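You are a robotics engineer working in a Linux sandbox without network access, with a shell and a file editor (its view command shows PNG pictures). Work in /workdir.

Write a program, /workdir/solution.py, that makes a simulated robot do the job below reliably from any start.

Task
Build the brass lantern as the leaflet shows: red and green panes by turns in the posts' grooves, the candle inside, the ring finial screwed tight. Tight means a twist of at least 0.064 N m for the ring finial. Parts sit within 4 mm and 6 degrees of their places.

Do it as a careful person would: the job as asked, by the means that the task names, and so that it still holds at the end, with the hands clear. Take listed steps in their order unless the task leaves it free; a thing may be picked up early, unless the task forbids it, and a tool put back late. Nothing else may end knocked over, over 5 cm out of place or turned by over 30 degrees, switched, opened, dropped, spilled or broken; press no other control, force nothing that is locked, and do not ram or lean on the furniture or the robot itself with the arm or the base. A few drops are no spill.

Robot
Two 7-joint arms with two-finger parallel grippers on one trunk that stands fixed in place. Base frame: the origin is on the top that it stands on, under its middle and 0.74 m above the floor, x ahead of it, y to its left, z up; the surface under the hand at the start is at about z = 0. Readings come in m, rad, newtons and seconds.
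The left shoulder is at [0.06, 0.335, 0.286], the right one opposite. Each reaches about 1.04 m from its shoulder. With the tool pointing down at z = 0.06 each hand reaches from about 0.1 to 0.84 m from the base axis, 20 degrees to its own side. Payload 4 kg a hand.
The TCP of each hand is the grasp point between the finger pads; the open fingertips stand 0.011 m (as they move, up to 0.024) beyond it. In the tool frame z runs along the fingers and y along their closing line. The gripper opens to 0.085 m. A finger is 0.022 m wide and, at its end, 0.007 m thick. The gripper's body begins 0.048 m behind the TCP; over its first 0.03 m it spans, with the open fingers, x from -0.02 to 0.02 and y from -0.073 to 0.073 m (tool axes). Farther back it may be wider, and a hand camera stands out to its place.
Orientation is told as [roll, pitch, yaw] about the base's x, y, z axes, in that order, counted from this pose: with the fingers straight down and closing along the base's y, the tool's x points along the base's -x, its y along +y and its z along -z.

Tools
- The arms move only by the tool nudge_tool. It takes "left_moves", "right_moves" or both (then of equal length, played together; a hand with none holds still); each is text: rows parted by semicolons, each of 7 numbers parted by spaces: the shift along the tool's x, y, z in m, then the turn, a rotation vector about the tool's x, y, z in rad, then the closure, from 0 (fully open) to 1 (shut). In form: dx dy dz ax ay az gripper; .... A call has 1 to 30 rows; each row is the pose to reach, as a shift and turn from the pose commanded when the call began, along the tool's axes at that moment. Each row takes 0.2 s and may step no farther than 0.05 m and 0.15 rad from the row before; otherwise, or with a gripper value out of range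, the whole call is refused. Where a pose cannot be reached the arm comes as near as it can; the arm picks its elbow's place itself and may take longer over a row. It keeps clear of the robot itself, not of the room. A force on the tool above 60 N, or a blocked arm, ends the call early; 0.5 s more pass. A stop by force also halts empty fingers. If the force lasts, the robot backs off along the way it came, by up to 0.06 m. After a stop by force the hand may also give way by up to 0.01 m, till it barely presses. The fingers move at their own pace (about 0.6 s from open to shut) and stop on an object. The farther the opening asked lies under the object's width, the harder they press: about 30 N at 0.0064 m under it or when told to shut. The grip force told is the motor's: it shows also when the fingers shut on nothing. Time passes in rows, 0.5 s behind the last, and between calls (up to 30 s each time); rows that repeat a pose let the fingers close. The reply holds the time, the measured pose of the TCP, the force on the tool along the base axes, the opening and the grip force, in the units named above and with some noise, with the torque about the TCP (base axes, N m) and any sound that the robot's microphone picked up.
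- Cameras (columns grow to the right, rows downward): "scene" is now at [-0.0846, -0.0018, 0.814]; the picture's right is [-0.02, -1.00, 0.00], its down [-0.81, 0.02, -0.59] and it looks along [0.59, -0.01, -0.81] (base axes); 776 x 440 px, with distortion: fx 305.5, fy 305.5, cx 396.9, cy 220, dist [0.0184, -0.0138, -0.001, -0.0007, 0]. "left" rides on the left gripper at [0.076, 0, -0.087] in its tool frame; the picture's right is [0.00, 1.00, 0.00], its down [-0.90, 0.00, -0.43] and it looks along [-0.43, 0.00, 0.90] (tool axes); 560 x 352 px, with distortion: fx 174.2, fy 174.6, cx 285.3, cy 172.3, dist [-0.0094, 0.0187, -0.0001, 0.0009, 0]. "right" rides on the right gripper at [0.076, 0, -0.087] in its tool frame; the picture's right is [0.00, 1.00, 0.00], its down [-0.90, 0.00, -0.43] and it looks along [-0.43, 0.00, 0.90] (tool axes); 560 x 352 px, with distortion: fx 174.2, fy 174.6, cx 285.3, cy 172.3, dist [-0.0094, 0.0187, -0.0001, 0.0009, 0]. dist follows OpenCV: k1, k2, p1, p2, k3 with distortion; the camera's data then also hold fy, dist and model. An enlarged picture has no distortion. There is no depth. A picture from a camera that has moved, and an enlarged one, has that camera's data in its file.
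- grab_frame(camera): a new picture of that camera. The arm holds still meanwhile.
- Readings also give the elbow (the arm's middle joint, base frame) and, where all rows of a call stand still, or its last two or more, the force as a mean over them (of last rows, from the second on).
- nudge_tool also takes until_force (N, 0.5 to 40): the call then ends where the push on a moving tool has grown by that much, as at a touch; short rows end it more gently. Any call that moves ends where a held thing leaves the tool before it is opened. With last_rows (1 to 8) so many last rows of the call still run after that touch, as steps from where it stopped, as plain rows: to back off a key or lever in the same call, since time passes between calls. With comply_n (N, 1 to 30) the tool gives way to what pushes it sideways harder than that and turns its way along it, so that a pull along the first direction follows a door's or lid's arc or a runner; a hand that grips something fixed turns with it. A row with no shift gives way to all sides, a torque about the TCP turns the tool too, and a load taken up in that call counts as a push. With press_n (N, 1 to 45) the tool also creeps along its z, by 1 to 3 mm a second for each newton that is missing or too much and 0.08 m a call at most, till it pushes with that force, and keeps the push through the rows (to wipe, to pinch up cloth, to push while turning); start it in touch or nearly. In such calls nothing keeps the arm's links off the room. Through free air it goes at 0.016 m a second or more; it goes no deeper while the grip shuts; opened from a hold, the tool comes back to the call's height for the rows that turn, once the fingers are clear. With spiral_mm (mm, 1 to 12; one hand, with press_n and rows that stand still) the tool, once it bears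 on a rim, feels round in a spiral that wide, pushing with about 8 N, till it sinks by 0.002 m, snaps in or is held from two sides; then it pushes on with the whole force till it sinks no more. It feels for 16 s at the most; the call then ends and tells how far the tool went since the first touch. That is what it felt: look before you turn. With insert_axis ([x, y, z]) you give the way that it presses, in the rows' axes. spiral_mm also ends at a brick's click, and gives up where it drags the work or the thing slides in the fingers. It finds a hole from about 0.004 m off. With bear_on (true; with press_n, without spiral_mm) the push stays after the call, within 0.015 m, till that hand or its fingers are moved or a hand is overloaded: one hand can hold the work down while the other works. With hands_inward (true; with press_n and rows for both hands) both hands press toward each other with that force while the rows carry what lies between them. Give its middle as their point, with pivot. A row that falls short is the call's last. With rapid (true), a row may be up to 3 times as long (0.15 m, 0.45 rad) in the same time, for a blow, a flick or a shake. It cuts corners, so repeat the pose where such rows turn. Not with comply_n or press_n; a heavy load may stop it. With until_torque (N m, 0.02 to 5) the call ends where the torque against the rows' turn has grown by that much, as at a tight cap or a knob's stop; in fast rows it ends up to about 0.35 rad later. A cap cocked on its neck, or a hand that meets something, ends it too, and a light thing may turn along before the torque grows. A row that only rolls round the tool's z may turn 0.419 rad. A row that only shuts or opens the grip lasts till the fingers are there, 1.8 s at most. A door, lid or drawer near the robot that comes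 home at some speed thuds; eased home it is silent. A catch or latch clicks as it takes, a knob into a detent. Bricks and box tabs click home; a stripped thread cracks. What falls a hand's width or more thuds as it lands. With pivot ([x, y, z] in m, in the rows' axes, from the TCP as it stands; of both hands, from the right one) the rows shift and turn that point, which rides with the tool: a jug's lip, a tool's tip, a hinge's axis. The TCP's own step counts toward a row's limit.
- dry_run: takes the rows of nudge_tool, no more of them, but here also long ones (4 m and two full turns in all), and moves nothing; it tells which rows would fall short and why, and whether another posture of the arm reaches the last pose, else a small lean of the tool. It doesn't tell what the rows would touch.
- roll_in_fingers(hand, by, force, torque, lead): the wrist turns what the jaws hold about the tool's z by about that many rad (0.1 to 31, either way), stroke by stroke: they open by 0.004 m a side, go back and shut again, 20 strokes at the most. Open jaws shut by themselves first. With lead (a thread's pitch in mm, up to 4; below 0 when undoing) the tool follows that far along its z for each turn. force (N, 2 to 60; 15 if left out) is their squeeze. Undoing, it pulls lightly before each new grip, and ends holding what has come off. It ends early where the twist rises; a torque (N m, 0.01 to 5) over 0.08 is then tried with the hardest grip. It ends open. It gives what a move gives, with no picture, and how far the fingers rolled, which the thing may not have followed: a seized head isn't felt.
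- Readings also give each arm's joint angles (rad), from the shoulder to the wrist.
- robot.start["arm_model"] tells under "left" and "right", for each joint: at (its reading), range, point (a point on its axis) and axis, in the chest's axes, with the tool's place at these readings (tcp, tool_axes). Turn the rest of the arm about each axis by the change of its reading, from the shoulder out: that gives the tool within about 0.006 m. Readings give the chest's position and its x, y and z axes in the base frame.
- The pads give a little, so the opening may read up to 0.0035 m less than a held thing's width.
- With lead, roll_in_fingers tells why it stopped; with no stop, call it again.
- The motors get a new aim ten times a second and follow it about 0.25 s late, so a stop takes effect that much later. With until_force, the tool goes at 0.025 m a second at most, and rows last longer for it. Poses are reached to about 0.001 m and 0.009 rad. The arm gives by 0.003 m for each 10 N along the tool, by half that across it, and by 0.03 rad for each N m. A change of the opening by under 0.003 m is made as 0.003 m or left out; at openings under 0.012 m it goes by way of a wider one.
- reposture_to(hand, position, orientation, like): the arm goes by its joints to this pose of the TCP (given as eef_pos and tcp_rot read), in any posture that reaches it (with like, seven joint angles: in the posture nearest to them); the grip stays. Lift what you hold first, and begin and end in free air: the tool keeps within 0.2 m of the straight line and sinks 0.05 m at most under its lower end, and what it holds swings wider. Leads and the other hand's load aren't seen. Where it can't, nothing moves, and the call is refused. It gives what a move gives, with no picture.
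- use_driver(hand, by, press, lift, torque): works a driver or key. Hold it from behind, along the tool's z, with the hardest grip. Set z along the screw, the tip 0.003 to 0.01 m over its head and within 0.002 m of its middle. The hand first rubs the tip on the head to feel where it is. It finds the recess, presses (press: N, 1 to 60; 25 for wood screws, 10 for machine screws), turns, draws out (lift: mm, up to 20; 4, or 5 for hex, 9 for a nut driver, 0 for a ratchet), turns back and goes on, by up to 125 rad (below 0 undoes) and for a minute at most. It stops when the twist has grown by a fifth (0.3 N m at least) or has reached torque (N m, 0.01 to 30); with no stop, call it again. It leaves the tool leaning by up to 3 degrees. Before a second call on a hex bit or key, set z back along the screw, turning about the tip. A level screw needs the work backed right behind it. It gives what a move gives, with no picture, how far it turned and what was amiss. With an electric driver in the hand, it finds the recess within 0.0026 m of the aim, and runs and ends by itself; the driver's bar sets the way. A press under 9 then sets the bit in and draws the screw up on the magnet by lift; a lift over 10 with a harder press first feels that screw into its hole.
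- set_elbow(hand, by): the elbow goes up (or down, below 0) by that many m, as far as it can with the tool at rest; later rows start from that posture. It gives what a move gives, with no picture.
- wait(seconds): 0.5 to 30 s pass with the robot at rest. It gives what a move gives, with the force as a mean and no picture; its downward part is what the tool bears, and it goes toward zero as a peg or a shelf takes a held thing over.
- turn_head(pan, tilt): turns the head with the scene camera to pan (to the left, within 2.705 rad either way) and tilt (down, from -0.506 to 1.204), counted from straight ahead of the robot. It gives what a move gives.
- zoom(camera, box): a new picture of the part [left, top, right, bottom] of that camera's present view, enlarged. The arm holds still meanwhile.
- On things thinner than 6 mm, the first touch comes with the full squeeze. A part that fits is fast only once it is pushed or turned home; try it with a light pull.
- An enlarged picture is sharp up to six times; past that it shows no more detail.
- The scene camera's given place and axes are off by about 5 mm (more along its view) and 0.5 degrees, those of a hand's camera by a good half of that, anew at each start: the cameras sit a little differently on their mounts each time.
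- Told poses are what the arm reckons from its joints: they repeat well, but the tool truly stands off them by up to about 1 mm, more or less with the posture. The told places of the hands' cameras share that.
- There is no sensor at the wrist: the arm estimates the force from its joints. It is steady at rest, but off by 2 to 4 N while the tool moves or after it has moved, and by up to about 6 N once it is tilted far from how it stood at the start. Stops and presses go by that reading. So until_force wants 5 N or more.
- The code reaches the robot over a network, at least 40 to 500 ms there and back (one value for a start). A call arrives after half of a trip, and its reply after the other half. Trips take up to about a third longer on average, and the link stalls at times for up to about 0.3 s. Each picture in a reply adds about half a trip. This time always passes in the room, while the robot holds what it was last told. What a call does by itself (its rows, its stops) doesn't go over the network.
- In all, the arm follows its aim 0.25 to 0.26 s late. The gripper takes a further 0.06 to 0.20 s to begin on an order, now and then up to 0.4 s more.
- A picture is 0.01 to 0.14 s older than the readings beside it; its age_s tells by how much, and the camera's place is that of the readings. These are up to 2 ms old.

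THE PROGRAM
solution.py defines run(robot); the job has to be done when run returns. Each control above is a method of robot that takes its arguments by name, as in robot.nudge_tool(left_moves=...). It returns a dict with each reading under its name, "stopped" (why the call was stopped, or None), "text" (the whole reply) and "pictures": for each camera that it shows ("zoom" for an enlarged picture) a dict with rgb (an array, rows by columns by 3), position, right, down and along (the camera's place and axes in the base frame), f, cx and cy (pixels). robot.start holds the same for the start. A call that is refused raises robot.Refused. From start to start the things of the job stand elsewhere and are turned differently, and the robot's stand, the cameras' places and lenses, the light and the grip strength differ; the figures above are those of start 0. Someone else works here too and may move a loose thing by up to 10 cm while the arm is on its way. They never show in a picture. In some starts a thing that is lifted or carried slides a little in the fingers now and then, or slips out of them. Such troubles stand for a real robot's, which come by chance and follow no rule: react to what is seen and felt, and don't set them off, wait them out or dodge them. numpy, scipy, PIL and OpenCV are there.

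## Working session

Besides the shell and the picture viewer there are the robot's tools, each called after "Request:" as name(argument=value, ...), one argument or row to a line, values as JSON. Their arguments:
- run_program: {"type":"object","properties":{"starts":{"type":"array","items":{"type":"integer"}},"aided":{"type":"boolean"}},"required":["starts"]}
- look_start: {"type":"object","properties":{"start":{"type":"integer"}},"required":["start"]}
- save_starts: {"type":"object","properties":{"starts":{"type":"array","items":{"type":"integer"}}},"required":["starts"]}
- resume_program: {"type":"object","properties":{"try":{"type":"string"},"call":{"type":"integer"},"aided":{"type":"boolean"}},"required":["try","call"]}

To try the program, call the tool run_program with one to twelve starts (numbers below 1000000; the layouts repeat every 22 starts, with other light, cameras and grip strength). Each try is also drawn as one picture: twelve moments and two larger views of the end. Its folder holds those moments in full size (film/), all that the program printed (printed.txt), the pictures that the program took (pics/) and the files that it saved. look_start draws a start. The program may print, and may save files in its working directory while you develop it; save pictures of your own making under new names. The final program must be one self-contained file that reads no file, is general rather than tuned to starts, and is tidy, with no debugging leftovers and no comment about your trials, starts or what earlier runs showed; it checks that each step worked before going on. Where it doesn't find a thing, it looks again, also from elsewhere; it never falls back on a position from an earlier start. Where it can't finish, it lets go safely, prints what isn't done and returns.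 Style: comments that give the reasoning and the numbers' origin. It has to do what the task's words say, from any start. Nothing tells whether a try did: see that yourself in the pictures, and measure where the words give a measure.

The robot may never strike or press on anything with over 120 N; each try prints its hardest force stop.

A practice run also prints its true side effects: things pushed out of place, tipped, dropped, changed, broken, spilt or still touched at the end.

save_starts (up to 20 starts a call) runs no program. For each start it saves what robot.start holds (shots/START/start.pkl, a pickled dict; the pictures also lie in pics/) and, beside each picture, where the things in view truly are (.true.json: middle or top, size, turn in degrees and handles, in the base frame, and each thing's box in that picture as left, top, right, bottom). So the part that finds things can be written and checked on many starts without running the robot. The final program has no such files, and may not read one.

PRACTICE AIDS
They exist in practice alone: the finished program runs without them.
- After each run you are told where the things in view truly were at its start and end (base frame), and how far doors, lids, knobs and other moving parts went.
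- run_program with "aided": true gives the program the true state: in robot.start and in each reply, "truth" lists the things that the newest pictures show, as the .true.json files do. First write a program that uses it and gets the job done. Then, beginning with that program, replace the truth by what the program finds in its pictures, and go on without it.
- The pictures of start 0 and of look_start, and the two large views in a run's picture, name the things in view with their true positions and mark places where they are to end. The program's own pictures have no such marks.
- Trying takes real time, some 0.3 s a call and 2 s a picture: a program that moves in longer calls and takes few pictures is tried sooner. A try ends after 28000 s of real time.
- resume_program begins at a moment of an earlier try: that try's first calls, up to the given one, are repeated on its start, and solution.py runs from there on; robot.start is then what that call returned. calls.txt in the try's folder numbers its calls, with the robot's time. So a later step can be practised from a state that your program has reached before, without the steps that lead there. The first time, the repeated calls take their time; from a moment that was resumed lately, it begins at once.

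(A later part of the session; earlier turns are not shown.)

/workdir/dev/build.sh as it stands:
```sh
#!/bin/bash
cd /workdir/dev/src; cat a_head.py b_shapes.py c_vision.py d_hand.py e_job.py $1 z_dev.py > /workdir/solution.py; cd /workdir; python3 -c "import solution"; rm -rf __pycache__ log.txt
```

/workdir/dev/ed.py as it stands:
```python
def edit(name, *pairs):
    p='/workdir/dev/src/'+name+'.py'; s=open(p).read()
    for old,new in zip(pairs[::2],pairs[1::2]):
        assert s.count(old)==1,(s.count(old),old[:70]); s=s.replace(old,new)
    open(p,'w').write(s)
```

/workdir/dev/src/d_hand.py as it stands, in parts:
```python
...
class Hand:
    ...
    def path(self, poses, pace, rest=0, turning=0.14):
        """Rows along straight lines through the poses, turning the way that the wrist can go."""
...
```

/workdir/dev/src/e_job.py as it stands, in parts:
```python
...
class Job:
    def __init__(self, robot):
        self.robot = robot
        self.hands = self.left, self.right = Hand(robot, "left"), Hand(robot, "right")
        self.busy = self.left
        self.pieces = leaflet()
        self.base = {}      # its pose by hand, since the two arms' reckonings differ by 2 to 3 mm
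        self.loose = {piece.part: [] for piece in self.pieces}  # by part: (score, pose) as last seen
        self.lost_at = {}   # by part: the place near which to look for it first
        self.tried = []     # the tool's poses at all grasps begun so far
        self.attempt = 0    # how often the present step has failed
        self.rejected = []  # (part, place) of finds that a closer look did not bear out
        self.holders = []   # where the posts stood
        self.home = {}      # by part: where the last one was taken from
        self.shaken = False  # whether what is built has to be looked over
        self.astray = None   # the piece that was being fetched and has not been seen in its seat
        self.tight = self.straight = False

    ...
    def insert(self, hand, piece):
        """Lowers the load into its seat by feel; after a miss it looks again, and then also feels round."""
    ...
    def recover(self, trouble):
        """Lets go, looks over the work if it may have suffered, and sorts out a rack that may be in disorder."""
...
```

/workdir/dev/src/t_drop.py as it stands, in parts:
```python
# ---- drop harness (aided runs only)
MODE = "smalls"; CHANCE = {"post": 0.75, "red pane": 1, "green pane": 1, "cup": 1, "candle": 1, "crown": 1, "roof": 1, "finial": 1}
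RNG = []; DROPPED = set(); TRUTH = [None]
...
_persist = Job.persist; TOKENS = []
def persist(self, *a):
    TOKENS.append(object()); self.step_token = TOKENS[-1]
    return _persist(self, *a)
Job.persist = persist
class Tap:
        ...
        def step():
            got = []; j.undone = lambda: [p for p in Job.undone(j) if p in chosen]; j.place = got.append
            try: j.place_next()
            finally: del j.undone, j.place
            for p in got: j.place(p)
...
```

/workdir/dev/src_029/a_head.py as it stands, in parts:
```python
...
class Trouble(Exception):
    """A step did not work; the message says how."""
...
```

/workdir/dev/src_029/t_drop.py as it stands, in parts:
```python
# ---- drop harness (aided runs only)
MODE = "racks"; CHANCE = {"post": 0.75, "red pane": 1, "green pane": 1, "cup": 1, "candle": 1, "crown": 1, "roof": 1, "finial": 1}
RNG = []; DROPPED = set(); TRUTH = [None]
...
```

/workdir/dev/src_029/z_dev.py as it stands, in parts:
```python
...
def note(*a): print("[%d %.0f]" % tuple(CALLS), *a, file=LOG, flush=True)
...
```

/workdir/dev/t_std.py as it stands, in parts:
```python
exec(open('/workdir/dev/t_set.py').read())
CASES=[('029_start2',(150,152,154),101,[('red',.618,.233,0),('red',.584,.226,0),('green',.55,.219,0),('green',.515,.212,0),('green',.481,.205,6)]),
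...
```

```bash
cd /workdir; sed -n 861,1160p dev/src/e_job.py; cat dev/src/z_dev.py
```

```text
        sunk = (mouth - hand.T @ load.held)[2, 3]
        T, pads = lift(sunk) @ view.tool @ load.held, tool(*split(view.tool @ lift(0.014))[:2])
        slides = grid((0.012, 0), 0.001, pads[:3, [0, 2]].T)
        score, U = locate([view], load.part.shape, T, [T], slides, HELD_TOUCHED, pads)
        load.held = inv(view.tool) @ (U if score > GOOD else T)
        note("touched", round(sunk * 1000, 1), round(score, 2), (load.held[:3, 3] * 1000).round(1))
        mark([view], load.part.shape, U)
        # Across, a groove's mouth leaves 1.6 mm either way, and the arm strays by about 0.8.
        for across in (0, 0.0008, -0.0008):
            hand.go(raised(hand.T, foot(0, 0.012)), foot(-0.002, 0.011, tilt, across), pace=0.015)
            way = ((-0.002, 0.008, tilt), (-0.002, -0.0005, tilt), (0.0035, -0.0005, tilt), (0.0035, -0.007, 0))
            # The turns of this way make the force reading jump by over 7 N.
            if not hand.feel(*(foot(*step, across) for step in way), foot(0, -0.013), force=10):
                return True
            note("miss", across, ((inv(seat) @ hand.T @ load.held)[:3, 3] * 1000).round(1), np.degrees(tilt_of(hand.T @ load.held)).round(1))
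        return False

    @staticmethod
    def push_home(hand, seat):
        """Fingers on a pane's edges stop on the posts, so they let it slide down and then push on its top."""
        top = apply(seat, hand.load.part.shape.top)
        hand.go(lift(0.004) @ hand.T)
        hand.grip(gape(hand.width))
        over = tool(top + (finger_reach(0) + 0.075) * UP, split(hand.T)[1])
        hand.go(raised(hand.T, over), over)
        hand.grip(0)
        hand.feel(lift(-0.077) @ over, force=10)
        note("pushed home", ((hand.T[:3, 3] - top) * 1000).round(1))

    def insert(self, hand, piece):
        """Lowers the load into its seat by feel; after a miss it looks again, and then also feels round."""
        part, load = piece.part, hand.load
        # Halfway in, a part falls the rest of the way; the finial goes only as far as its thread.
        home = part.depth - 0.003 if part is FINIAL_PART else min(part.depth / 2, 0.008)
        for attempt in range(5):
            view = self.hover(hand, piece)
            seat = alike(piece.shape, self.seat_for(hand, piece), view.tool @ load.held)
            if part in PANE_PARTS and not self.feed_pane(hand, view, seat):
                note("not fed", ((hand.T @ load.held - seat)[:3, 3] * 1000).round(1))
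                continue
            goal = seat @ inv(load.held)
            if part in PANE_PARTS:
                hand.feel(lift(-0.008) @ goal)
                if load.makeshift:
                    self.push_home(hand, seat)
                    break
            else:
                hand.go(lift(hand.T[2, 3] - goal[2, 3]) @ goal, lift(part.depth + 0.008) @ goal)
                hand.feel(lift(part.depth + 0.004) @ goal, lift(-0.008) @ goal)
                short = hand.T[2, 3] - goal[2, 3]
                if short > home and (attempt or short < part.depth - 0.001):
                    note("put first", part.name, ((hand.T - goal)[:3, 3] * 1000).round(1))
                    hand.feel_round()
                    hand.feel(lift(goal[2, 3] - 0.008 - hand.T[2, 3]) @ hand.T)
            note("put", part.name, ((hand.T - goal)[:3, 3] * 1000).round(1))
            if hand.T[2, 3] - goal[2, 3] < home:
                break
        else:
            raise Mishap(f"the {part.name} does not go into its seat")
        piece.T = inv(self.base[hand]) @ seat

    def is_seated(self, hand, piece):
        """Looks at a piece from close above, if need be from two more sides; tells whether it is there."""
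        T = self.base[hand] @ piece.T
        yaw = split(hand.T)[1]
        for extra in (0, 1, -1):
            over = hand.drawn_in(tool(apply(T, piece.shape.top) + 0.055 * UP, yaw + extra))
            if norm((over - hand.T)[:2, 3]) > 0.03:
                hand.travel(over)
            else:
                hand.go(raised(hand.T, over), over)
            if (self.see(hand, hand.look(apply(T, piece.shape.corners)), piece) or 0) > piece.part.least:
                return True
        return False

    def place(self, piece):
        """Fetches a part, seats it, lets go and checks it."""
        dump(self, piece.part)
        self.pick(piece)
        hand = self.busy
        self.insert(hand, piece)
        if piece.part is FINIAL_PART:  # two of its six turns hold it fast
            hand.roll(2)
            piece.T = piece.T @ lift(4 * PITCH)
        hand.grip(piece.part.opening)
        piece.done = self.is_seated(hand, piece)
        if not piece.done:
            self.lost_at[piece.part] = hand.T[:3, 3]
            raise Mishap(f"the {piece.part.name} is not in its seat")
        self.astray, self.rejected = None, []
        for hand in self.hands:
            hand.skyline = max(hand.skyline, apply(piece.seat, piece.shape.top)[2])

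    # ---- screwing tight

    def straddle_finial(self, hand):
        """Brings the open fingers to both sides of the finial, on the base's axis."""
        aim = tool(apply(self.base[hand] @ self.pieces[-1].seat, 0.039 * UP), hand.easiest_yaw(self.base[hand]))
        if norm((aim - hand.T)[:2, 3]) > 0.01:
            hand.travel(hand.drawn_in(lift(0.05) @ aim), FINIAL_PART.opening)
        hand.opening = FINIAL_PART.opening
        hand.go(raised(aim, hand.T))
        if hand.feel(aim, pace=0.005):
            raise Mishap("the fingers met something on their way to the finial")

    def see_top(self, hand):
        """Measures crown, roof and finial, which the screwing twists by up to 10 degrees."""
        view = hand.look(apply(self.base[hand] @ self.pieces[-3].seat, np.vstack([CROWN.corners, 0.145 * UP])), 0.003)
        for piece in self.pieces[-3:]:
            if (self.see(hand, view, piece, 0.2) or 0) < GOOD:
                raise Mishap(f"the {piece.part.name} is not in its seat")
        note("top", " | ".join(show(piece.T) for piece in self.pieces[-3:]))
        return [inv(piece.seat) @ alike(piece.shape, piece.T, piece.seat) for piece in self.pieces[-3:]]

    def tighten(self):
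        """Runs the finial down its thread, then proves the twist in a slow turn with the hardest grip."""
        hand, finial = self.busy, self.pieces[-1]
        for _ in range(6):
            self.straddle_finial(hand)
            if not hand.roll(2):
                continue
            self.straddle_finial(hand)
            self.shut(hand, FINIAL_PART, self.base[hand] @ finial.seat, FINIAL_PART.width)
            hand.load, finial.T = None, finial.seat
            # The posts give way by 8 degrees before they bear a twist.
            bears = hand.send([turn(angle) for angle in np.arange(1, 31) * 0.01], until_torque=TWIST)["stopped"]
            note("bears", bears)
            down = self.see_top(hand)[-1][2, 3] < 0.003
            hand.grip(FINIAL_PART.opening)
            if bears and down:
                self.tight = True
                return
            if bears:  # it has jammed on the way, so it is backed off
                hand.roll(-1)
        raise Mishap("the finial does not get tight")

    def straighten(self):
        """Turns and shifts the twisted top back by the finial, which takes far less than would undo it."""
        hand = self.busy
        for attempt in range(5):
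            top = self.see_top(hand)[:2]
            # The share of the 6 degrees and 4 mm allowed; the pictures tell it to about a quarter.
            off = max(max(abs(yaw_of(D)) / np.radians(6), norm(D[:2, 3]) / 0.004) for D in top)
            self.straight = off < 1
            if off < 0.45 + 0.07 * attempt or attempt == 4:
                return
            self.straddle_finial(hand)
            hand.grip(0)
            crown, roof, _ = self.see_top(hand)
            # The roof has 2 degrees of play in the crown, and has to drag the crown along.
            angle = np.clip(yaw_of(roof) + np.clip(yaw_of(crown), -0.035, 0.035), -0.22, 0.05)
            hand.go(pose(-self.base[hand][:3, :3] @ roof[:3, 3] * (1, 1, 0)) @ hand.T @ turn(angle), pace=0.001)
            self.see_top(hand)
            hand.grip(FINIAL_PART.opening)

    # ---- the whole job

    def let_go(self):
        """Puts back whatever the hands hold, and draws them back from what they were at."""
        for hand in sorted(self.hands, key=lambda hand: bool(hand.load)):
            if hand.load:
                hand.send([np.eye(4)])  # it may have lost its load while the other hand moved
                self.use(hand)
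                part, source = hand.load.part, hand.load.source
                self.lost_at[part] = apply(self.set_down(hand, source, 0.012 + 0.023 * part.racked), part.shape.middle)
            elif hand is self.busy or abs(hand.T[1, 3]) < 0.35:
                if hand.opening < hand.width - 0.002:
                    hand.grip(min(hand.width + 0.015, OPEN))
                hand.withdraw()
                if hand is not self.busy:
                    self.park(hand)

    def inspect(self):
        """After a mishap: is the base where it was, is all still in its seat, has the part fallen into its own?"""
        hand = self.busy
        pieces = [piece for piece in self.pieces if piece.done or piece is self.astray
                  and norm((self.lost_at[piece.part] - (self.base[hand] @ piece.seat)[:3, 3])[:2]) < 0.04]
        if hand.skyline > 0.14:
            pieces = [piece for piece in pieces if piece.seat[2, 3] > 0.1]  # the crown hides and holds the rest
        hand.travel(hand.drawn_in(tool(self.base[hand][:3, 3] + (-0.06, 0, hand.skyline + 0.1), PI)), OPEN)
        view = hand.look(apply(self.base[hand], np.vstack([BASE.corners, BASE.corners + hand.skyline * UP])))
        base_seen = (self.see(hand, view) or 0) > GOOD
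        sure = [piece for piece in pieces if piece.done and (self.see(hand, view, piece) or 0) > 0.55]
        if not base_seen and not sure and hand.skyline < 0.14:
            self.follow_base()
        for piece in pieces:
            if piece not in sure:
                piece.done = self.is_seated(hand, piece)

    def recover(self, trouble):
        """Lets go, looks over the work if it may have suffered, and sorts out a rack that may be in disorder."""
        if isinstance(trouble, OutOfReach):
            trouble.hand.unwind()
        self.let_go()
        if self.shaken and len(self.base) == 2:
            self.inspect()
        piece, self.astray, self.shaken = self.astray, None, False
        if piece and piece.part.racked and not piece.done:
            self.look_for(piece.part)

    def persist(self, step, *arguments):
        """Runs a step until it works, ten times at most."""
        last = None
        for self.attempt in range(10):
            try:
                if last:
                    self.recover(last)
                return step(*arguments)
            except (Trouble, self.robot.Refused) as trouble:
                print(f"Trouble: {trouble}.")
                note("TROUBLE", trouble)
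                last, self.shaken = trouble, self.shaken or isinstance(trouble, Mishap)
                if isinstance(trouble, Slip):
                    self.lost_at[trouble.part] = trouble.place
        raise Trouble("the same step failed ten times")

    def take_stock(self, hand, x, y, parts):
        """Calibrates a hand's camera on the base, and finds the parts on that hand's side."""
        self.use(hand)
        self.calibrate(hand, self.find_base())
        self.find_parts(x, y, parts)

    def secure_finial(self):
        """The finial lies on its side and could roll off the table, so it is stood up before all else."""
        if not self.loose[FINIAL_PART]:
            self.look_for(FINIAL_PART)
        _, T = self.loose[FINIAL_PART].pop()
        self.loose[FINIAL_PART] = [(1, self.raise_up(self.use(self.right), FINIAL_PART, T))]

    def undone(self):
        return [piece for piece in self.pieces if not piece.done]

    def place_next(self):
        """The panes' order is free: the colour of one that leans comes first, and the other if that keeps failing."""
        undone = self.undone()
        if undone and undone[0].part in PANE_PARTS:
            undone = sorted((piece for piece in undone if piece.part in PANE_PARTS),
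                            key=lambda piece: not any(askew(T) and not lies(T) for _, T in self.loose[piece.part]))
            if self.attempt > 6:
                undone.sort(key=lambda piece, first=undone[0].part: piece.part is first)
        for piece in undone[:1]:
            self.place(piece)

    def finish(self):
        if not self.undone() and not self.tight:
            self.tighten()
        if not self.undone():
            self.straighten()

    def leave(self):
        self.let_go()
        self.park(self.busy)

    def build(self):
        for hand in self.hands:
            self.persist(hand.unwind)
        self.persist(self.take_stock, self.left, 0.5, 0.26, [CROWN_PART, *PANE_PARTS])
        self.persist(self.take_stock, self.right, 0.55, -0.33,
                     [POST_PART, ROOF_PART, CANDLE_PART, CUP_PART, FINIAL_PART])
        self.holders = [T for _, T in self.loose[POST_PART]]
        # The far sockets come first, while the left hand still has posts within its reach.
        base = self.base[self.right]
        self.pieces[2:8] = sorted(self.pieces[2:8], key=lambda post: -norm(self.right.stretch(base @ post.seat)))
        with suppress(Trouble):  # there will be more room for it at the end
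            self.persist(self.secure_finial)
        self.assemble()

    def assemble(self):
        # Looking over the work after a mishap may show that an earlier piece has to be done again.
        for _ in range(2 * len(self.pieces)):
            self.persist(self.place_next if self.undone() else self.finish)
            if self.tight and not self.undone():
                return

    def report(self):
        missing = Counter(piece.part.name for piece in self.undone())
        if missing:
            return "Not done. Not in place: " + ", ".join(f"{count} x {name}" for name, count in missing.items()) + "."
        if not self.tight:
            return "Not done: the finial is not tight."
        if not self.straight:
            return "Not done: crown and roof are not straight on the posts."
        return "The lantern is built, and its finial is tight."


def run(robot):
    job = Job(robot)
    with suppress(Trouble):
        job.build()
    with suppress(Trouble):
        job.persist(job.leave)
    print(job.report())


# ---- dev hooks
import pickle, time, traceback
np.set_printoptions(precision=4, suppress=True, linewidth=200)
LOG = open("log.txt", "w"); SHOTS = []; CALLS = [0, 0.0]; JOB = []
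def note(*a): print("[%d %.0f]" % tuple(CALLS), *a, file=LOG, flush=True)
def show(T): return "%s y%.1f t%.1f" % ((T[:3, 3] * 1000).round(1), np.degrees(yaw_of(T)), np.degrees(tilt_of(T)))
def mark(views, shape, T):
    for v in views: v.marks.append((shape.name, T, v.pixels(v.edges(shape, inv(v.T) @ T)[1])))
ALL = [BASE_PART, CUP_PART, CANDLE_PART, POST_PART, *PANE_PARTS, CROWN_PART, ROOF_PART, FINIAL_PART]; STATES = {}
def dump(j, what):
    L = lambda T: np.round(T, 6).tolist()
    STATES[CALLS[0]] = dict(busy=j.busy.name, base={h.name: L(T) for h, T in j.base.items()}, hands={h.name: (L(h.fix), h.opening, h.skyline) for h in j.hands},
        pieces=[(L(p.seat), L(p.T), p.done) for p in j.pieces], loose={p.name: L([T for _, T in Ts]) for p, Ts in j.loose.items()}, holders=L(j.holders),
        home={p.name: L(T) for p, T in j.home.items()}, lost={p.name: L(y) for p, y in j.lost_at.items()})
    note("STATE", getattr(what, "name", what)); pickle.dump(STATES, open("states.pkl", "wb"))
def restore(robot, s):
    j = Job(robot); A = np.array; P = {p.name: p for p in ALL}; j.busy = getattr(j, s["busy"])
    j.base = {getattr(j, n): A(T) for n, T in s["base"].items()}; j.holders = list(A(s["holders"]))
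    for n, (fix, o, l) in s["hands"].items(): h = getattr(j, n); h.fix, h.opening, h.skyline = A(fix), o, l
    for h in j.hands:
        r, t = h.pairs[0]; c = (t - r)[:3, 3] - t[:3, :3] @ (0.0001, -0.0311, -0.1121); c[2] = 0
        h.pairs.append((turn(PI) @ r, pose(c) @ turn(PI) @ pose(-c) @ t)); h.relate(h.lens)
    old = list(j.pieces)
    for k, (seat, T, done) in enumerate(s["pieces"]):
        p = j.pieces[k] = min(old, key=lambda p: norm(p.seat - A(seat))); p.T, p.done = A(T), done
    j.loose = {P[n]: [(0.7, T) for T in A(Ts)] for n, Ts in s["loose"].items()}
    j.home = {P[n]: A(T) for n, T in s["home"].items()}; j.lost_at = {P[n]: A(y) if np.ndim(y) else A([0.5, y, 0]) for n, y in s["lost"].items()}
    return j
_look = Hand.look
def look(self, *a, **k):
    v = _look(self, *a, **k); v.marks = []
    SHOTS.append(dict(rgb=v.rgb, f=v.f, cx=v.centre[0], cy=v.centre[1], position=v.told[:3, 3], right=v.told[:3, 0], down=v.told[:3, 1],
                      along=v.told[:3, 2], fix=self.fix, tool=v.tool, width=self.width, hand=self.name, marks=v.marks, call=CALLS[0]))
    return v
Hand.look = look
class Spy:
    def __init__(s, robot): s.robot = robot; s.start = robot.start; s.Refused = robot.Refused
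    def __getattr__(s, name):
        def call(**k):
            r = getattr(s.robot, name)(**k); CALLS[0] += 1; CALLS[1] = r.get("clock", CALLS[1])
            h = "left" if "left_moves" in k or k.get("hand") == "left" else "right"
            odd = [x for x in r if x.split("_")[0] not in ("left", "right") and "joints allow" not in x and "stopped" not in x and x not in ("stopped", "text", "clock", "pictures", "truth", "chest position", "chest axes", "head pan, tilt")]
            if name not in ("zoom", "grab_frame", "dry_run"):
                note("   .", name[:5], h[0], np.array(r[h + "_eef_pos"]), "F", r[h + "_ft_force"], "M", r[h + "_ft_torque"], "w", r[h + "_grip_width"], "q7", r[h + "_joint angles"][6],
                     (r["stopped"] or "")[:90], {x: r[x] for x in odd} or "")
            if name in ("roll_in_fingers", "dry_run") or "spiral_mm" in k or "press_n" in k: note("   T", [l for l in r["text"].split("\n") if l.split("_")[0] not in ("left", "right") and not l.startswith(("chest", "head", "clock"))])
            return r
        return call
_run = run
def run(robot):
    t = time.time()
    try: _run(Spy(robot))
    except Exception: note(traceback.format_exc()); print(traceback.format_exc()[-90:])
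    pickle.dump(SHOTS, open("shots.pkl", "wb")); note("end real", round(time.time() - t), "cpu", round(time.process_time()))
```

```bash
cd /workdir; python3 - <<'E'
import sys; sys.path.insert(0,'/workdir/dev'); from ed import edit
edit('e_job', '''    def persist(self, step, *arguments):
        """Runs a step until it works, ten times at most."""
        last = None
        for self.attempt in range(10):
            try:
                if last:
                    self.recover(last)
                return step(*arguments)
            except (Trouble, self.robot.Refused) as trouble:
                print(f"Trouble: {trouble}.")
                note("TROUBLE", trouble)
                last, self.shaken = trouble, self.shaken or isinstance(trouble, Mishap)
                if isinstance(trouble, Slip):
                    self.lost_at[trouble.part] = trouble.place
        raise Trouble("the same step failed ten times")
''', '''    def persist(self, step, *arguments, tries=10):
        """Runs a step until it works; each try begins by recovering from the last trouble."""
        for self.attempt in range(tries):
            try:
                if self.trouble:
                    self.recover(self.trouble)
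                self.trouble = None
                return step(*arguments)
            except (Trouble, self.robot.Refused) as trouble:
                print(f"Trouble: {trouble}.")
                note("TROUBLE", trouble)
                self.trouble, self.shaken = trouble, self.shaken or isinstance(trouble, Mishap)
                if isinstance(trouble, Slip):
                    self.lost_at[trouble.part] = trouble.place
        raise Trouble("the same step keeps failing")
''',
'''        self.shaken = False  # whether what is built has to be looked over
''','''        self.trouble = None  # what is still to be recovered from
        self.shaken = False  # whether what is built has to be looked over
''',
'''            self.persist(self.secure_finial)
''','''            self.persist(self.secure_finial, tries=4)
''',
'''    with suppress(Trouble):
        job.persist(job.leave)
''','''    job.trouble = None  # there is nothing to look for any more
    with suppress(Trouble):
        job.persist(job.leave)
''')
edit('t_drop','def persist(self, *a):','def persist(self, *a, **k):','return _persist(self, *a)','return _persist(self, *a, **k)','MODE = "smalls"','MODE = "racks"')
E
dev/build.sh t_drop.py; cat dev/t_std.py | head -40
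```

```text
exec(open('/workdir/dev/t_set.py').read())
CASES=[('029_start2',(150,152,154),101,[('red',.618,.233,0),('red',.584,.226,0),('green',.55,.219,0),('green',.515,.212,0),('green',.481,.205,6)]),
('029_start2',(204,206,208),101,[('red',.618,.233,0),('red',.584,.226,0),('green',.55,.219,0),('green',.515,.212,0)]),
('029_start8',(277,279,281),89,[('red',.62,.244,0),('red',.585,.244,0),('green',.55,.245,0),('green',.515,.245,0),('green',.48,.246,6)]),
('029_start16',(255,257,259),85,[('red',.608,.151,0),('red',.573,.155,0),('green',.539,.158,0),('green',.504,.161,0),('green',.466,.164,6)])]
def load(run,calls):
    S={p['call']:p for p in pickle.load(open(f'/workdir/runs/{run}/shots.pkl','rb'))}
    return views(dict(S=S,k=calls),'k')
if __name__=='__main__' and len(sys.argv)<2:
  ims=[]
  for run,calls,yaw,L in CASES:
    vs=load(run,calls); print(run)
    for c,x,y,t in L:
        sh=draw_pane(c,False); T=pose((x-0.002,y,0.008),(0,np.radians(t),0))@turn(np.radians(yaw))
        s,U=refine(vs,sh,T,LOOSE,(2,1.4,1,0.7)); mark(vs,sh,U)
        e=[match(v,sh,U,np.zeros((1,3)),0.002,False)[0] for v in vs]; m=[match(v,sh,U,np.zeros((1,3)),0.002,True)[0] for v in vs]
        tint=[v.sample(v.tint(c),v.project(apply(U,sh.points[::len(sh.points)//15]))).mean() for v in vs]
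        print(' ',c,round(s,2),(apply(U,sh.middle)*1000).round(0),U[:3,2].round(2),'edge',np.round(e,2),'all',np.round(m,2),np.mean(m).round(2),'tint',np.round(tint,2))
    ims+=[draw(v,0.75) for v in vs]
  sheet(ims,3)
if len(sys.argv)>1:
  sys.argv=['','pane']; exec(open('/workdir/dev/t_multi.py').read().split("ims=[]; VERBOSE")[0].split('\n',1)[1])
  for run,calls,yaw,L in CASES:
    for seeds in (0,1):
      vs=load(run,calls); s=dict(hand='left',base=pose((0.56,0.03,0)),others={},holders=[],word='pane'); j=mock(s); j.look_round=lambda *a:vs; t=time.time()
      if seeds:
        for c,x,y,_ in L: j.loose[P[c+' pane']].append((0.7,pose((x-0.002,y,0.008))@turn(np.radians(yaw))))
      print(run,seeds,[(c[0],x) for c,x,y,t in L]); j.sort_out(0.47,L[-1][2],PANE_PARTS); print(round(time.time()-t),flush=True)
```

Request:
run_program(
  starts=[2,8,16,4],
  aided=true,
)

```text
start 2: the program ran to its end; ended at 1465 s after 482 calls; force stops 0; side effects: none; picture: runs/031_start2/film.png
truly, at the start (base frame, m): lantern base middle [0.567, 0.034, 0.013], turned -18.0 degrees; grooved post middle [0.447, -0.271, 0.067], turned -2.0 degrees; grooved post middle [0.448, -0.218, 0.067], turned -2.0 degrees; grooved post middle [0.45, -0.165, 0.067], turned -2.0 degrees; grooved post middle [0.503, -0.273, 0.067], turned -2.0 degrees; grooved post middle [0.504, -0.22, 0.067], turned -2.0 degrees; grooved post middle [0.506, -0.167, 0.067], turned -2.0 degrees; red pane middle [0.618, 0.233, 0.058], turned 101.0 degrees; green pane middle [0.55, 0.219, 0.058], turned 101.0 degrees; red pane middle [0.584, 0.226, 0.058], turned 101.0 degrees; green pane middle [0.481, 0.205, 0.058], turned 101.0 degrees; red pane middle [0.447, 0.198, 0.058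], turned 101.0 degrees; green pane middle [0.515, 0.212, 0.058], turned 101.0 degrees; candle cup middle [0.569, -0.401, 0.022], turned -163.0 degrees; lantern candle middle [0.616, -0.252, 0.039], turned -1.0 degrees; lantern crown middle [0.436, 0.34, 0.022], turned 130.0 degrees
truly, at the end (base frame, m): lantern base middle [0.567, 0.034, 0.013], turned -18.0 degrees; grooved post middle [0.555, 0.092, 0.071], turned 102.0 degrees; grooved post middle [0.511, 0.052, 0.072], turned 163.0 degrees; grooved post middle [0.489, 0.059, 0.058], turned 156.0 degrees; grooved post middle [0.523, -0.007, 0.071], turned -138.0 degrees; grooved post middle [0.504, -0.22, 0.067], turned -2.0 degrees; grooved post middle [0.612, 0.074, 0.071], turned 42.0 degrees; red pane middle [0.654, 0.331, 0.006], turned 174.0 degrees; green pane middle [0.571, 0.225, 0.024], turned 101.0 degrees; red pane middle [0.585, 0.084, 0.076], turned 161.0 degrees; green pane middle [0.533, 0.074, 0.076], turned 42.0 degrees; red pane middle [0.516, 0.022, 0.076], turned -78.0 degrees; green pane middle [0.511, 0.207, 0.058], turned 101.0 degrees; candle cup middle [0.569, -0.401, 0.022], turned -163.0 degrees; lantern candle middle [0.616, -0.252, 0.039], turned -1.0 degrees; lantern crown middle [0.435, 0.34, 0.022], turned 130.0 degrees
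Trouble: the post slipped out of the fingers.
Trouble: the post slipped out of the fingers.
Trouble: the red pane slipped out of the fingers.
Trouble: the green pane slipped out of the fingers.
Trouble: the green pane does not go into its seat.
Trouble: the green pane does not go into its seat.
Trouble: the green pane does not go into its seat.
Trouble: the red pane slipped out of the fingers.

start 8: the program ran to its end; ended at 2037 s after 704 calls; force stops 2, the hardest at 60 N; side effects: lantern candle on the floor; picture: runs/031_start8/film.png
truly, at the start (base frame, m): lantern base middle [0.572, 0.063, 0.013], turned 117.0 degrees; grooved post middle [0.451, -0.21, 0.067], turned 0.0 degrees; grooved post middle [0.45, -0.157, 0.067], turned 0.0 degrees; grooved post middle [0.45, -0.104, 0.067], turned 0.0 degrees; grooved post middle [0.507, -0.21, 0.067], turned 0.0 degrees; grooved post middle [0.506, -0.157, 0.067], turned 0.0 degrees; grooved post middle [0.506, -0.104, 0.067], turned 0.0 degrees; red pane middle [0.62, 0.244, 0.058], turned 89.0 degrees; green pane middle [0.55, 0.245, 0.058], turned 89.0 degrees; red pane middle [0.585, 0.244, 0.058], turned 89.0 degrees; green pane middle [0.48, 0.246, 0.058], turned 89.0 degrees; red pane middle [0.445, 0.246, 0.058], turned 89.0 degrees; green pane middle [0.515, 0.245, 0.058], turned 89.0 degrees; candle cup middle [0.687, -0.357, 0.014], turned 28.0 degrees; lantern candle middle [0.595, -0.23, 0.039], turned 90.0 degrees; lantern crown middle [0.585, 0.426, 0.022], turned 151.0 degrees
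truly, at the end (base frame, m): lantern base middle [0.591, 0.06, 0.013], turned 117.0 degrees; grooved post middle [0.563, 0.114, 0.071], turned 117.0 degrees; grooved post middle [0.504, -0.104, 0.067], turned 1.0 degrees; grooved post middle [0.624, 0.11, 0.071], turned 57.0 degrees; grooved post middle [0.539, 0.072, 0.076], turned 176.0 degrees; grooved post middle [0.523, -0.172, 0.016], turned -58.0 degrees; grooved post middle [0.559, 0.004, 0.073], turned -123.0 degrees; red pane middle [0.547, 0.029, 0.087], turned -71.0 degrees; green pane middle [0.545, 0.245, 0.058], turned 89.0 degrees; red pane middle [0.595, 0.113, 0.076], turned 176.0 degrees; green pane middle [0.484, 0.246, 0.058], turned 89.0 degrees; red pane middle [0.472, 0.25, 0.057], turned 89.0 degrees; green pane middle [0.51, 0.246, 0.058], turned 89.0 degrees; candle cup middle [0.687, -0.357, 0.014], turned 28.0 degrees; lantern candle middle [0.837, -0.089, -0.729], turned -136.0 degrees; lantern crown middle [0.584, 0.426, 0.022], turned 151.0 degrees
Trouble: the post slipped out of the fingers.
Trouble: the post slipped out of the fingers.
Trouble: the post slipped out of the fingers.
Trouble: the red pane slipped out of the fingers.
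Trouble: the red pane does not go into its seat.
Trouble: the red pane lies out of reach.
Trouble: the red pane lies out of reach.
Trouble: the red pane lies out of reach.
Trouble: the red pane lies out of reach.
Trouble: the red pane lies out of reach.
Trouble: the red pane lies out of reach.
Trouble: the red pane slipped out of the fingers.
Trouble: the green pane is not where it was seen.
Trouble: the green pane slipped out of the fingers.
Trouble: the post is not in its seat.
Trouble: the base is not where it was.
Trouble: the base is not where it was.
Trouble: the base is not where it was.
Trouble: the base is not where it was.
Trouble: the base is not where it was.
Trouble: the left hand was stopped: stopped in row 7 (left hand): the force on the tool passed its limit at 60 N (the readings are from after the stop); the commanded pose is now the measured one.
Trouble: the left hand was stopped: stopped in row 13 (left hand): the force on the tool passed its limit at 60 N (the readings are from after the stop); the commanded pose is now the measured one.

start 16: the program ran to its end; ended at 1740 s after 607 calls; force stops 0; side effects: lantern post is still touched; picture: runs/031_start16/film.png
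truly, at the start (base frame, m): lantern base middle [0.457, -0.03, 0.013], turned -87.0 degrees; grooved post middle [0.45, -0.31, 0.067], turned 0.0 degrees; grooved post middle [0.45, -0.257, 0.067], turned 0.0 degrees; grooved post middle [0.45, -0.204, 0.067], turned 0.0 degrees; grooved post middle [0.506, -0.31, 0.067], turned 0.0 degrees; grooved post middle [0.506, -0.257, 0.067], turned 0.0 degrees; grooved post middle [0.506, -0.204, 0.067], turned 0.0 degrees; red pane middle [0.608, 0.151, 0.058], turned 85.0 degrees; green pane middle [0.539, 0.158, 0.058], turned 85.0 degrees; red pane middle [0.573, 0.155, 0.058], turned 85.0 degrees; green pane middle [0.469, 0.164, 0.058], turned 85.0 degrees; red pane middle [0.434, 0.167, 0.058], turned 85.0 degrees; green pane middle [0.504, 0.161, 0.058], turned 85.0 degrees; candle cup middle [0.57, -0.478, 0.014], turned 168.0 degrees; lantern candle middle [0.632, -0.34, 0.039], turned -30.0 degrees; lantern crown middle [0.555, 0.319, 0.022], turned 76.0 degrees
truly, at the end (base frame, m): lantern base middle [0.457, -0.03, 0.013], turned -87.0 degrees; grooved post middle [0.477, -0.381, 0.018], turned 17.0 degrees; grooved post middle [0.508, 0.003, 0.072], turned 33.0 degrees; grooved post middle [0.406, -0.07, 0.072], turned -147.0 degrees; grooved post middle [0.453, 0.034, 0.072], turned 93.0 degrees; grooved post middle [0.437, -0.497, 0.315], turned 94.0 degrees; grooved post middle [0.402, 0.002, 0.072], turned 153.0 degrees; red pane middle [0.608, 0.151, 0.058], turned 85.0 degrees; green pane middle [0.538, 0.158, 0.058], turned 85.0 degrees; red pane middle [0.483, 0.019, 0.076], turned 151.0 degrees; green pane middle [0.417, 0.1, 0.014], turned 138.0 degrees; red pane middle [0.404, -0.036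, 0.083], turned 90.0 degrees; green pane middle [0.427, 0.02, 0.076], turned 31.0 degrees; candle cup middle [0.57, -0.478, 0.014], turned 168.0 degrees; lantern candle middle [0.628, -0.346, 0.039], turned -28.0 degrees; lantern crown middle [0.555, 0.319, 0.022], turned 76.0 degrees
Trouble: the post slipped out of the fingers.
Trouble: the post slipped out of the fingers.
Trouble: the post slipped out of the fingers.
Trouble: the post slipped out of the fingers.
Trouble: the fingers missed the post.
Trouble: the post slipped out of the fingers.
Trouble: the red pane is not where it was seen.
Trouble: the red pane slipped out of the fingers.
Trouble: the fingers missed the red pane.
Trouble: the fingers missed the red pane.
Trouble: the green pane slipped out of the fingers.
Trouble: the fingers missed the green pane.
Trouble: the fingers missed the green pane.
Trouble: the fingers missed the green pane.
Trouble: the fingers missed the red pane.
Trouble: the red pane does not go into its seat.

start 4: the program ran to its end; ended at 1105 s after 354 calls; force stops 0; side effects: none; picture: runs/031_start4/film.png
truly, at the start (base frame, m): lantern base middle [0.502, 0.061, 0.013], turned -71.0 degrees; grooved post middle [0.451, -0.21, 0.067], turned 0.0 degrees; grooved post middle [0.45, -0.157, 0.067], turned 0.0 degrees; grooved post middle [0.45, -0.104, 0.067], turned 0.0 degrees; grooved post middle [0.507, -0.21, 0.067], turned 0.0 degrees; grooved post middle [0.506, -0.157, 0.067], turned 0.0 degrees; grooved post middle [0.506, -0.104, 0.067], turned 0.0 degrees; red pane middle [0.617, 0.24, 0.058], turned 90.0 degrees; green pane middle [0.547, 0.24, 0.058], turned 90.0 degrees; red pane middle [0.582, 0.24, 0.058], turned 90.0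 degrees; green pane middle [0.477, 0.24, 0.058], turned 90.0 degrees; red pane middle [0.442, 0.24, 0.058], turned 90.0 degrees; green pane middle [0.512, 0.24, 0.058], turned 90.0 degrees; candle cup middle [0.679, -0.307, 0.014], turned 76.0 degrees; lantern candle middle [0.604, -0.221, 0.039], turned 37.0 degrees; lantern crown middle [0.57, 0.423, 0.022], turned 41.0 degrees
truly, at the end (base frame, m): lantern base middle [0.502, 0.061, 0.013], turned -71.0 degrees; grooved post middle [0.541, 0.106, 0.071], turned 49.0 degrees; grooved post middle [0.483, 0.118, 0.071], turned 111.0 degrees; grooved post middle [0.449, -0.105, 0.067], turned 2.0 degrees; grooved post middle [0.449, -0.185, 0.019], turned -180.0 degrees; grooved post middle [0.443, 0.072, 0.071], turned 169.0 degrees; grooved post middle [0.463, 0.015, 0.071], turned -130.0 degrees; red pane middle [0.667, 0.279, 0.013], turned 101.0 degrees; green pane middle [0.551, 0.24, 0.058], turned 90.0 degrees; red pane middle [0.512, 0.113, 0.076], turned 169.0 degrees; green pane middle [0.46, 0.165, 0.019], turned -21.0 degrees; red pane middle [0.451, 0.044, 0.076], turned -71.0 degrees; green pane middle [0.462, 0.096, 0.076], turned 48.0 degrees; candle cup middle [0.679, -0.307, 0.014], turned 76.0 degrees; lantern candle middle [0.603, -0.221, 0.039], turned 37.0 degrees; lantern crown middle [0.569, 0.423, 0.022], turned 41.0 degrees
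Trouble: the post slipped out of the fingers.
Trouble: the post slipped out of the fingers.
Trouble: the post slipped out of the fingers.
Trouble: the red pane slipped out of the fingers.
Trouble: the green pane slipped out of the fingers.
Trouble: the green pane is not where it was seen.
Trouble: the green pane is not where it fell.
Trouble: the green pane is not where it fell.
Trouble: the red pane slipped out of the fingers.
Trouble: the red pane is not where it was seen.
```

```bash
cd /workdir; cat dev/lg.sh; for s in 2 8 16 4; do echo == $s; P='DROP|RESCUED|TROUBLE|DONE|pushed|not fed|end real' W=150 dev/lg.sh 031_start$s; done
```

```text
#!/bin/bash
# lg.sh RUN [from-call to-call]
awk -v a=${2:-0} -v b=${3:-99999} '{c=substr($1,2)+0; if (c>=a && c<=b) print}' /workdir/runs/$1/log.txt | grep "${P:-TROUBLE\|miss\|not fed\|put first\|\] top\|bears\|fallen\|\] way\|pushed\|DROP\|RESCUED\|Trace\|Error\|end real\|DONE}" | cut -c1-${W:-170}
== 2
== 8
== 16
== 4
```

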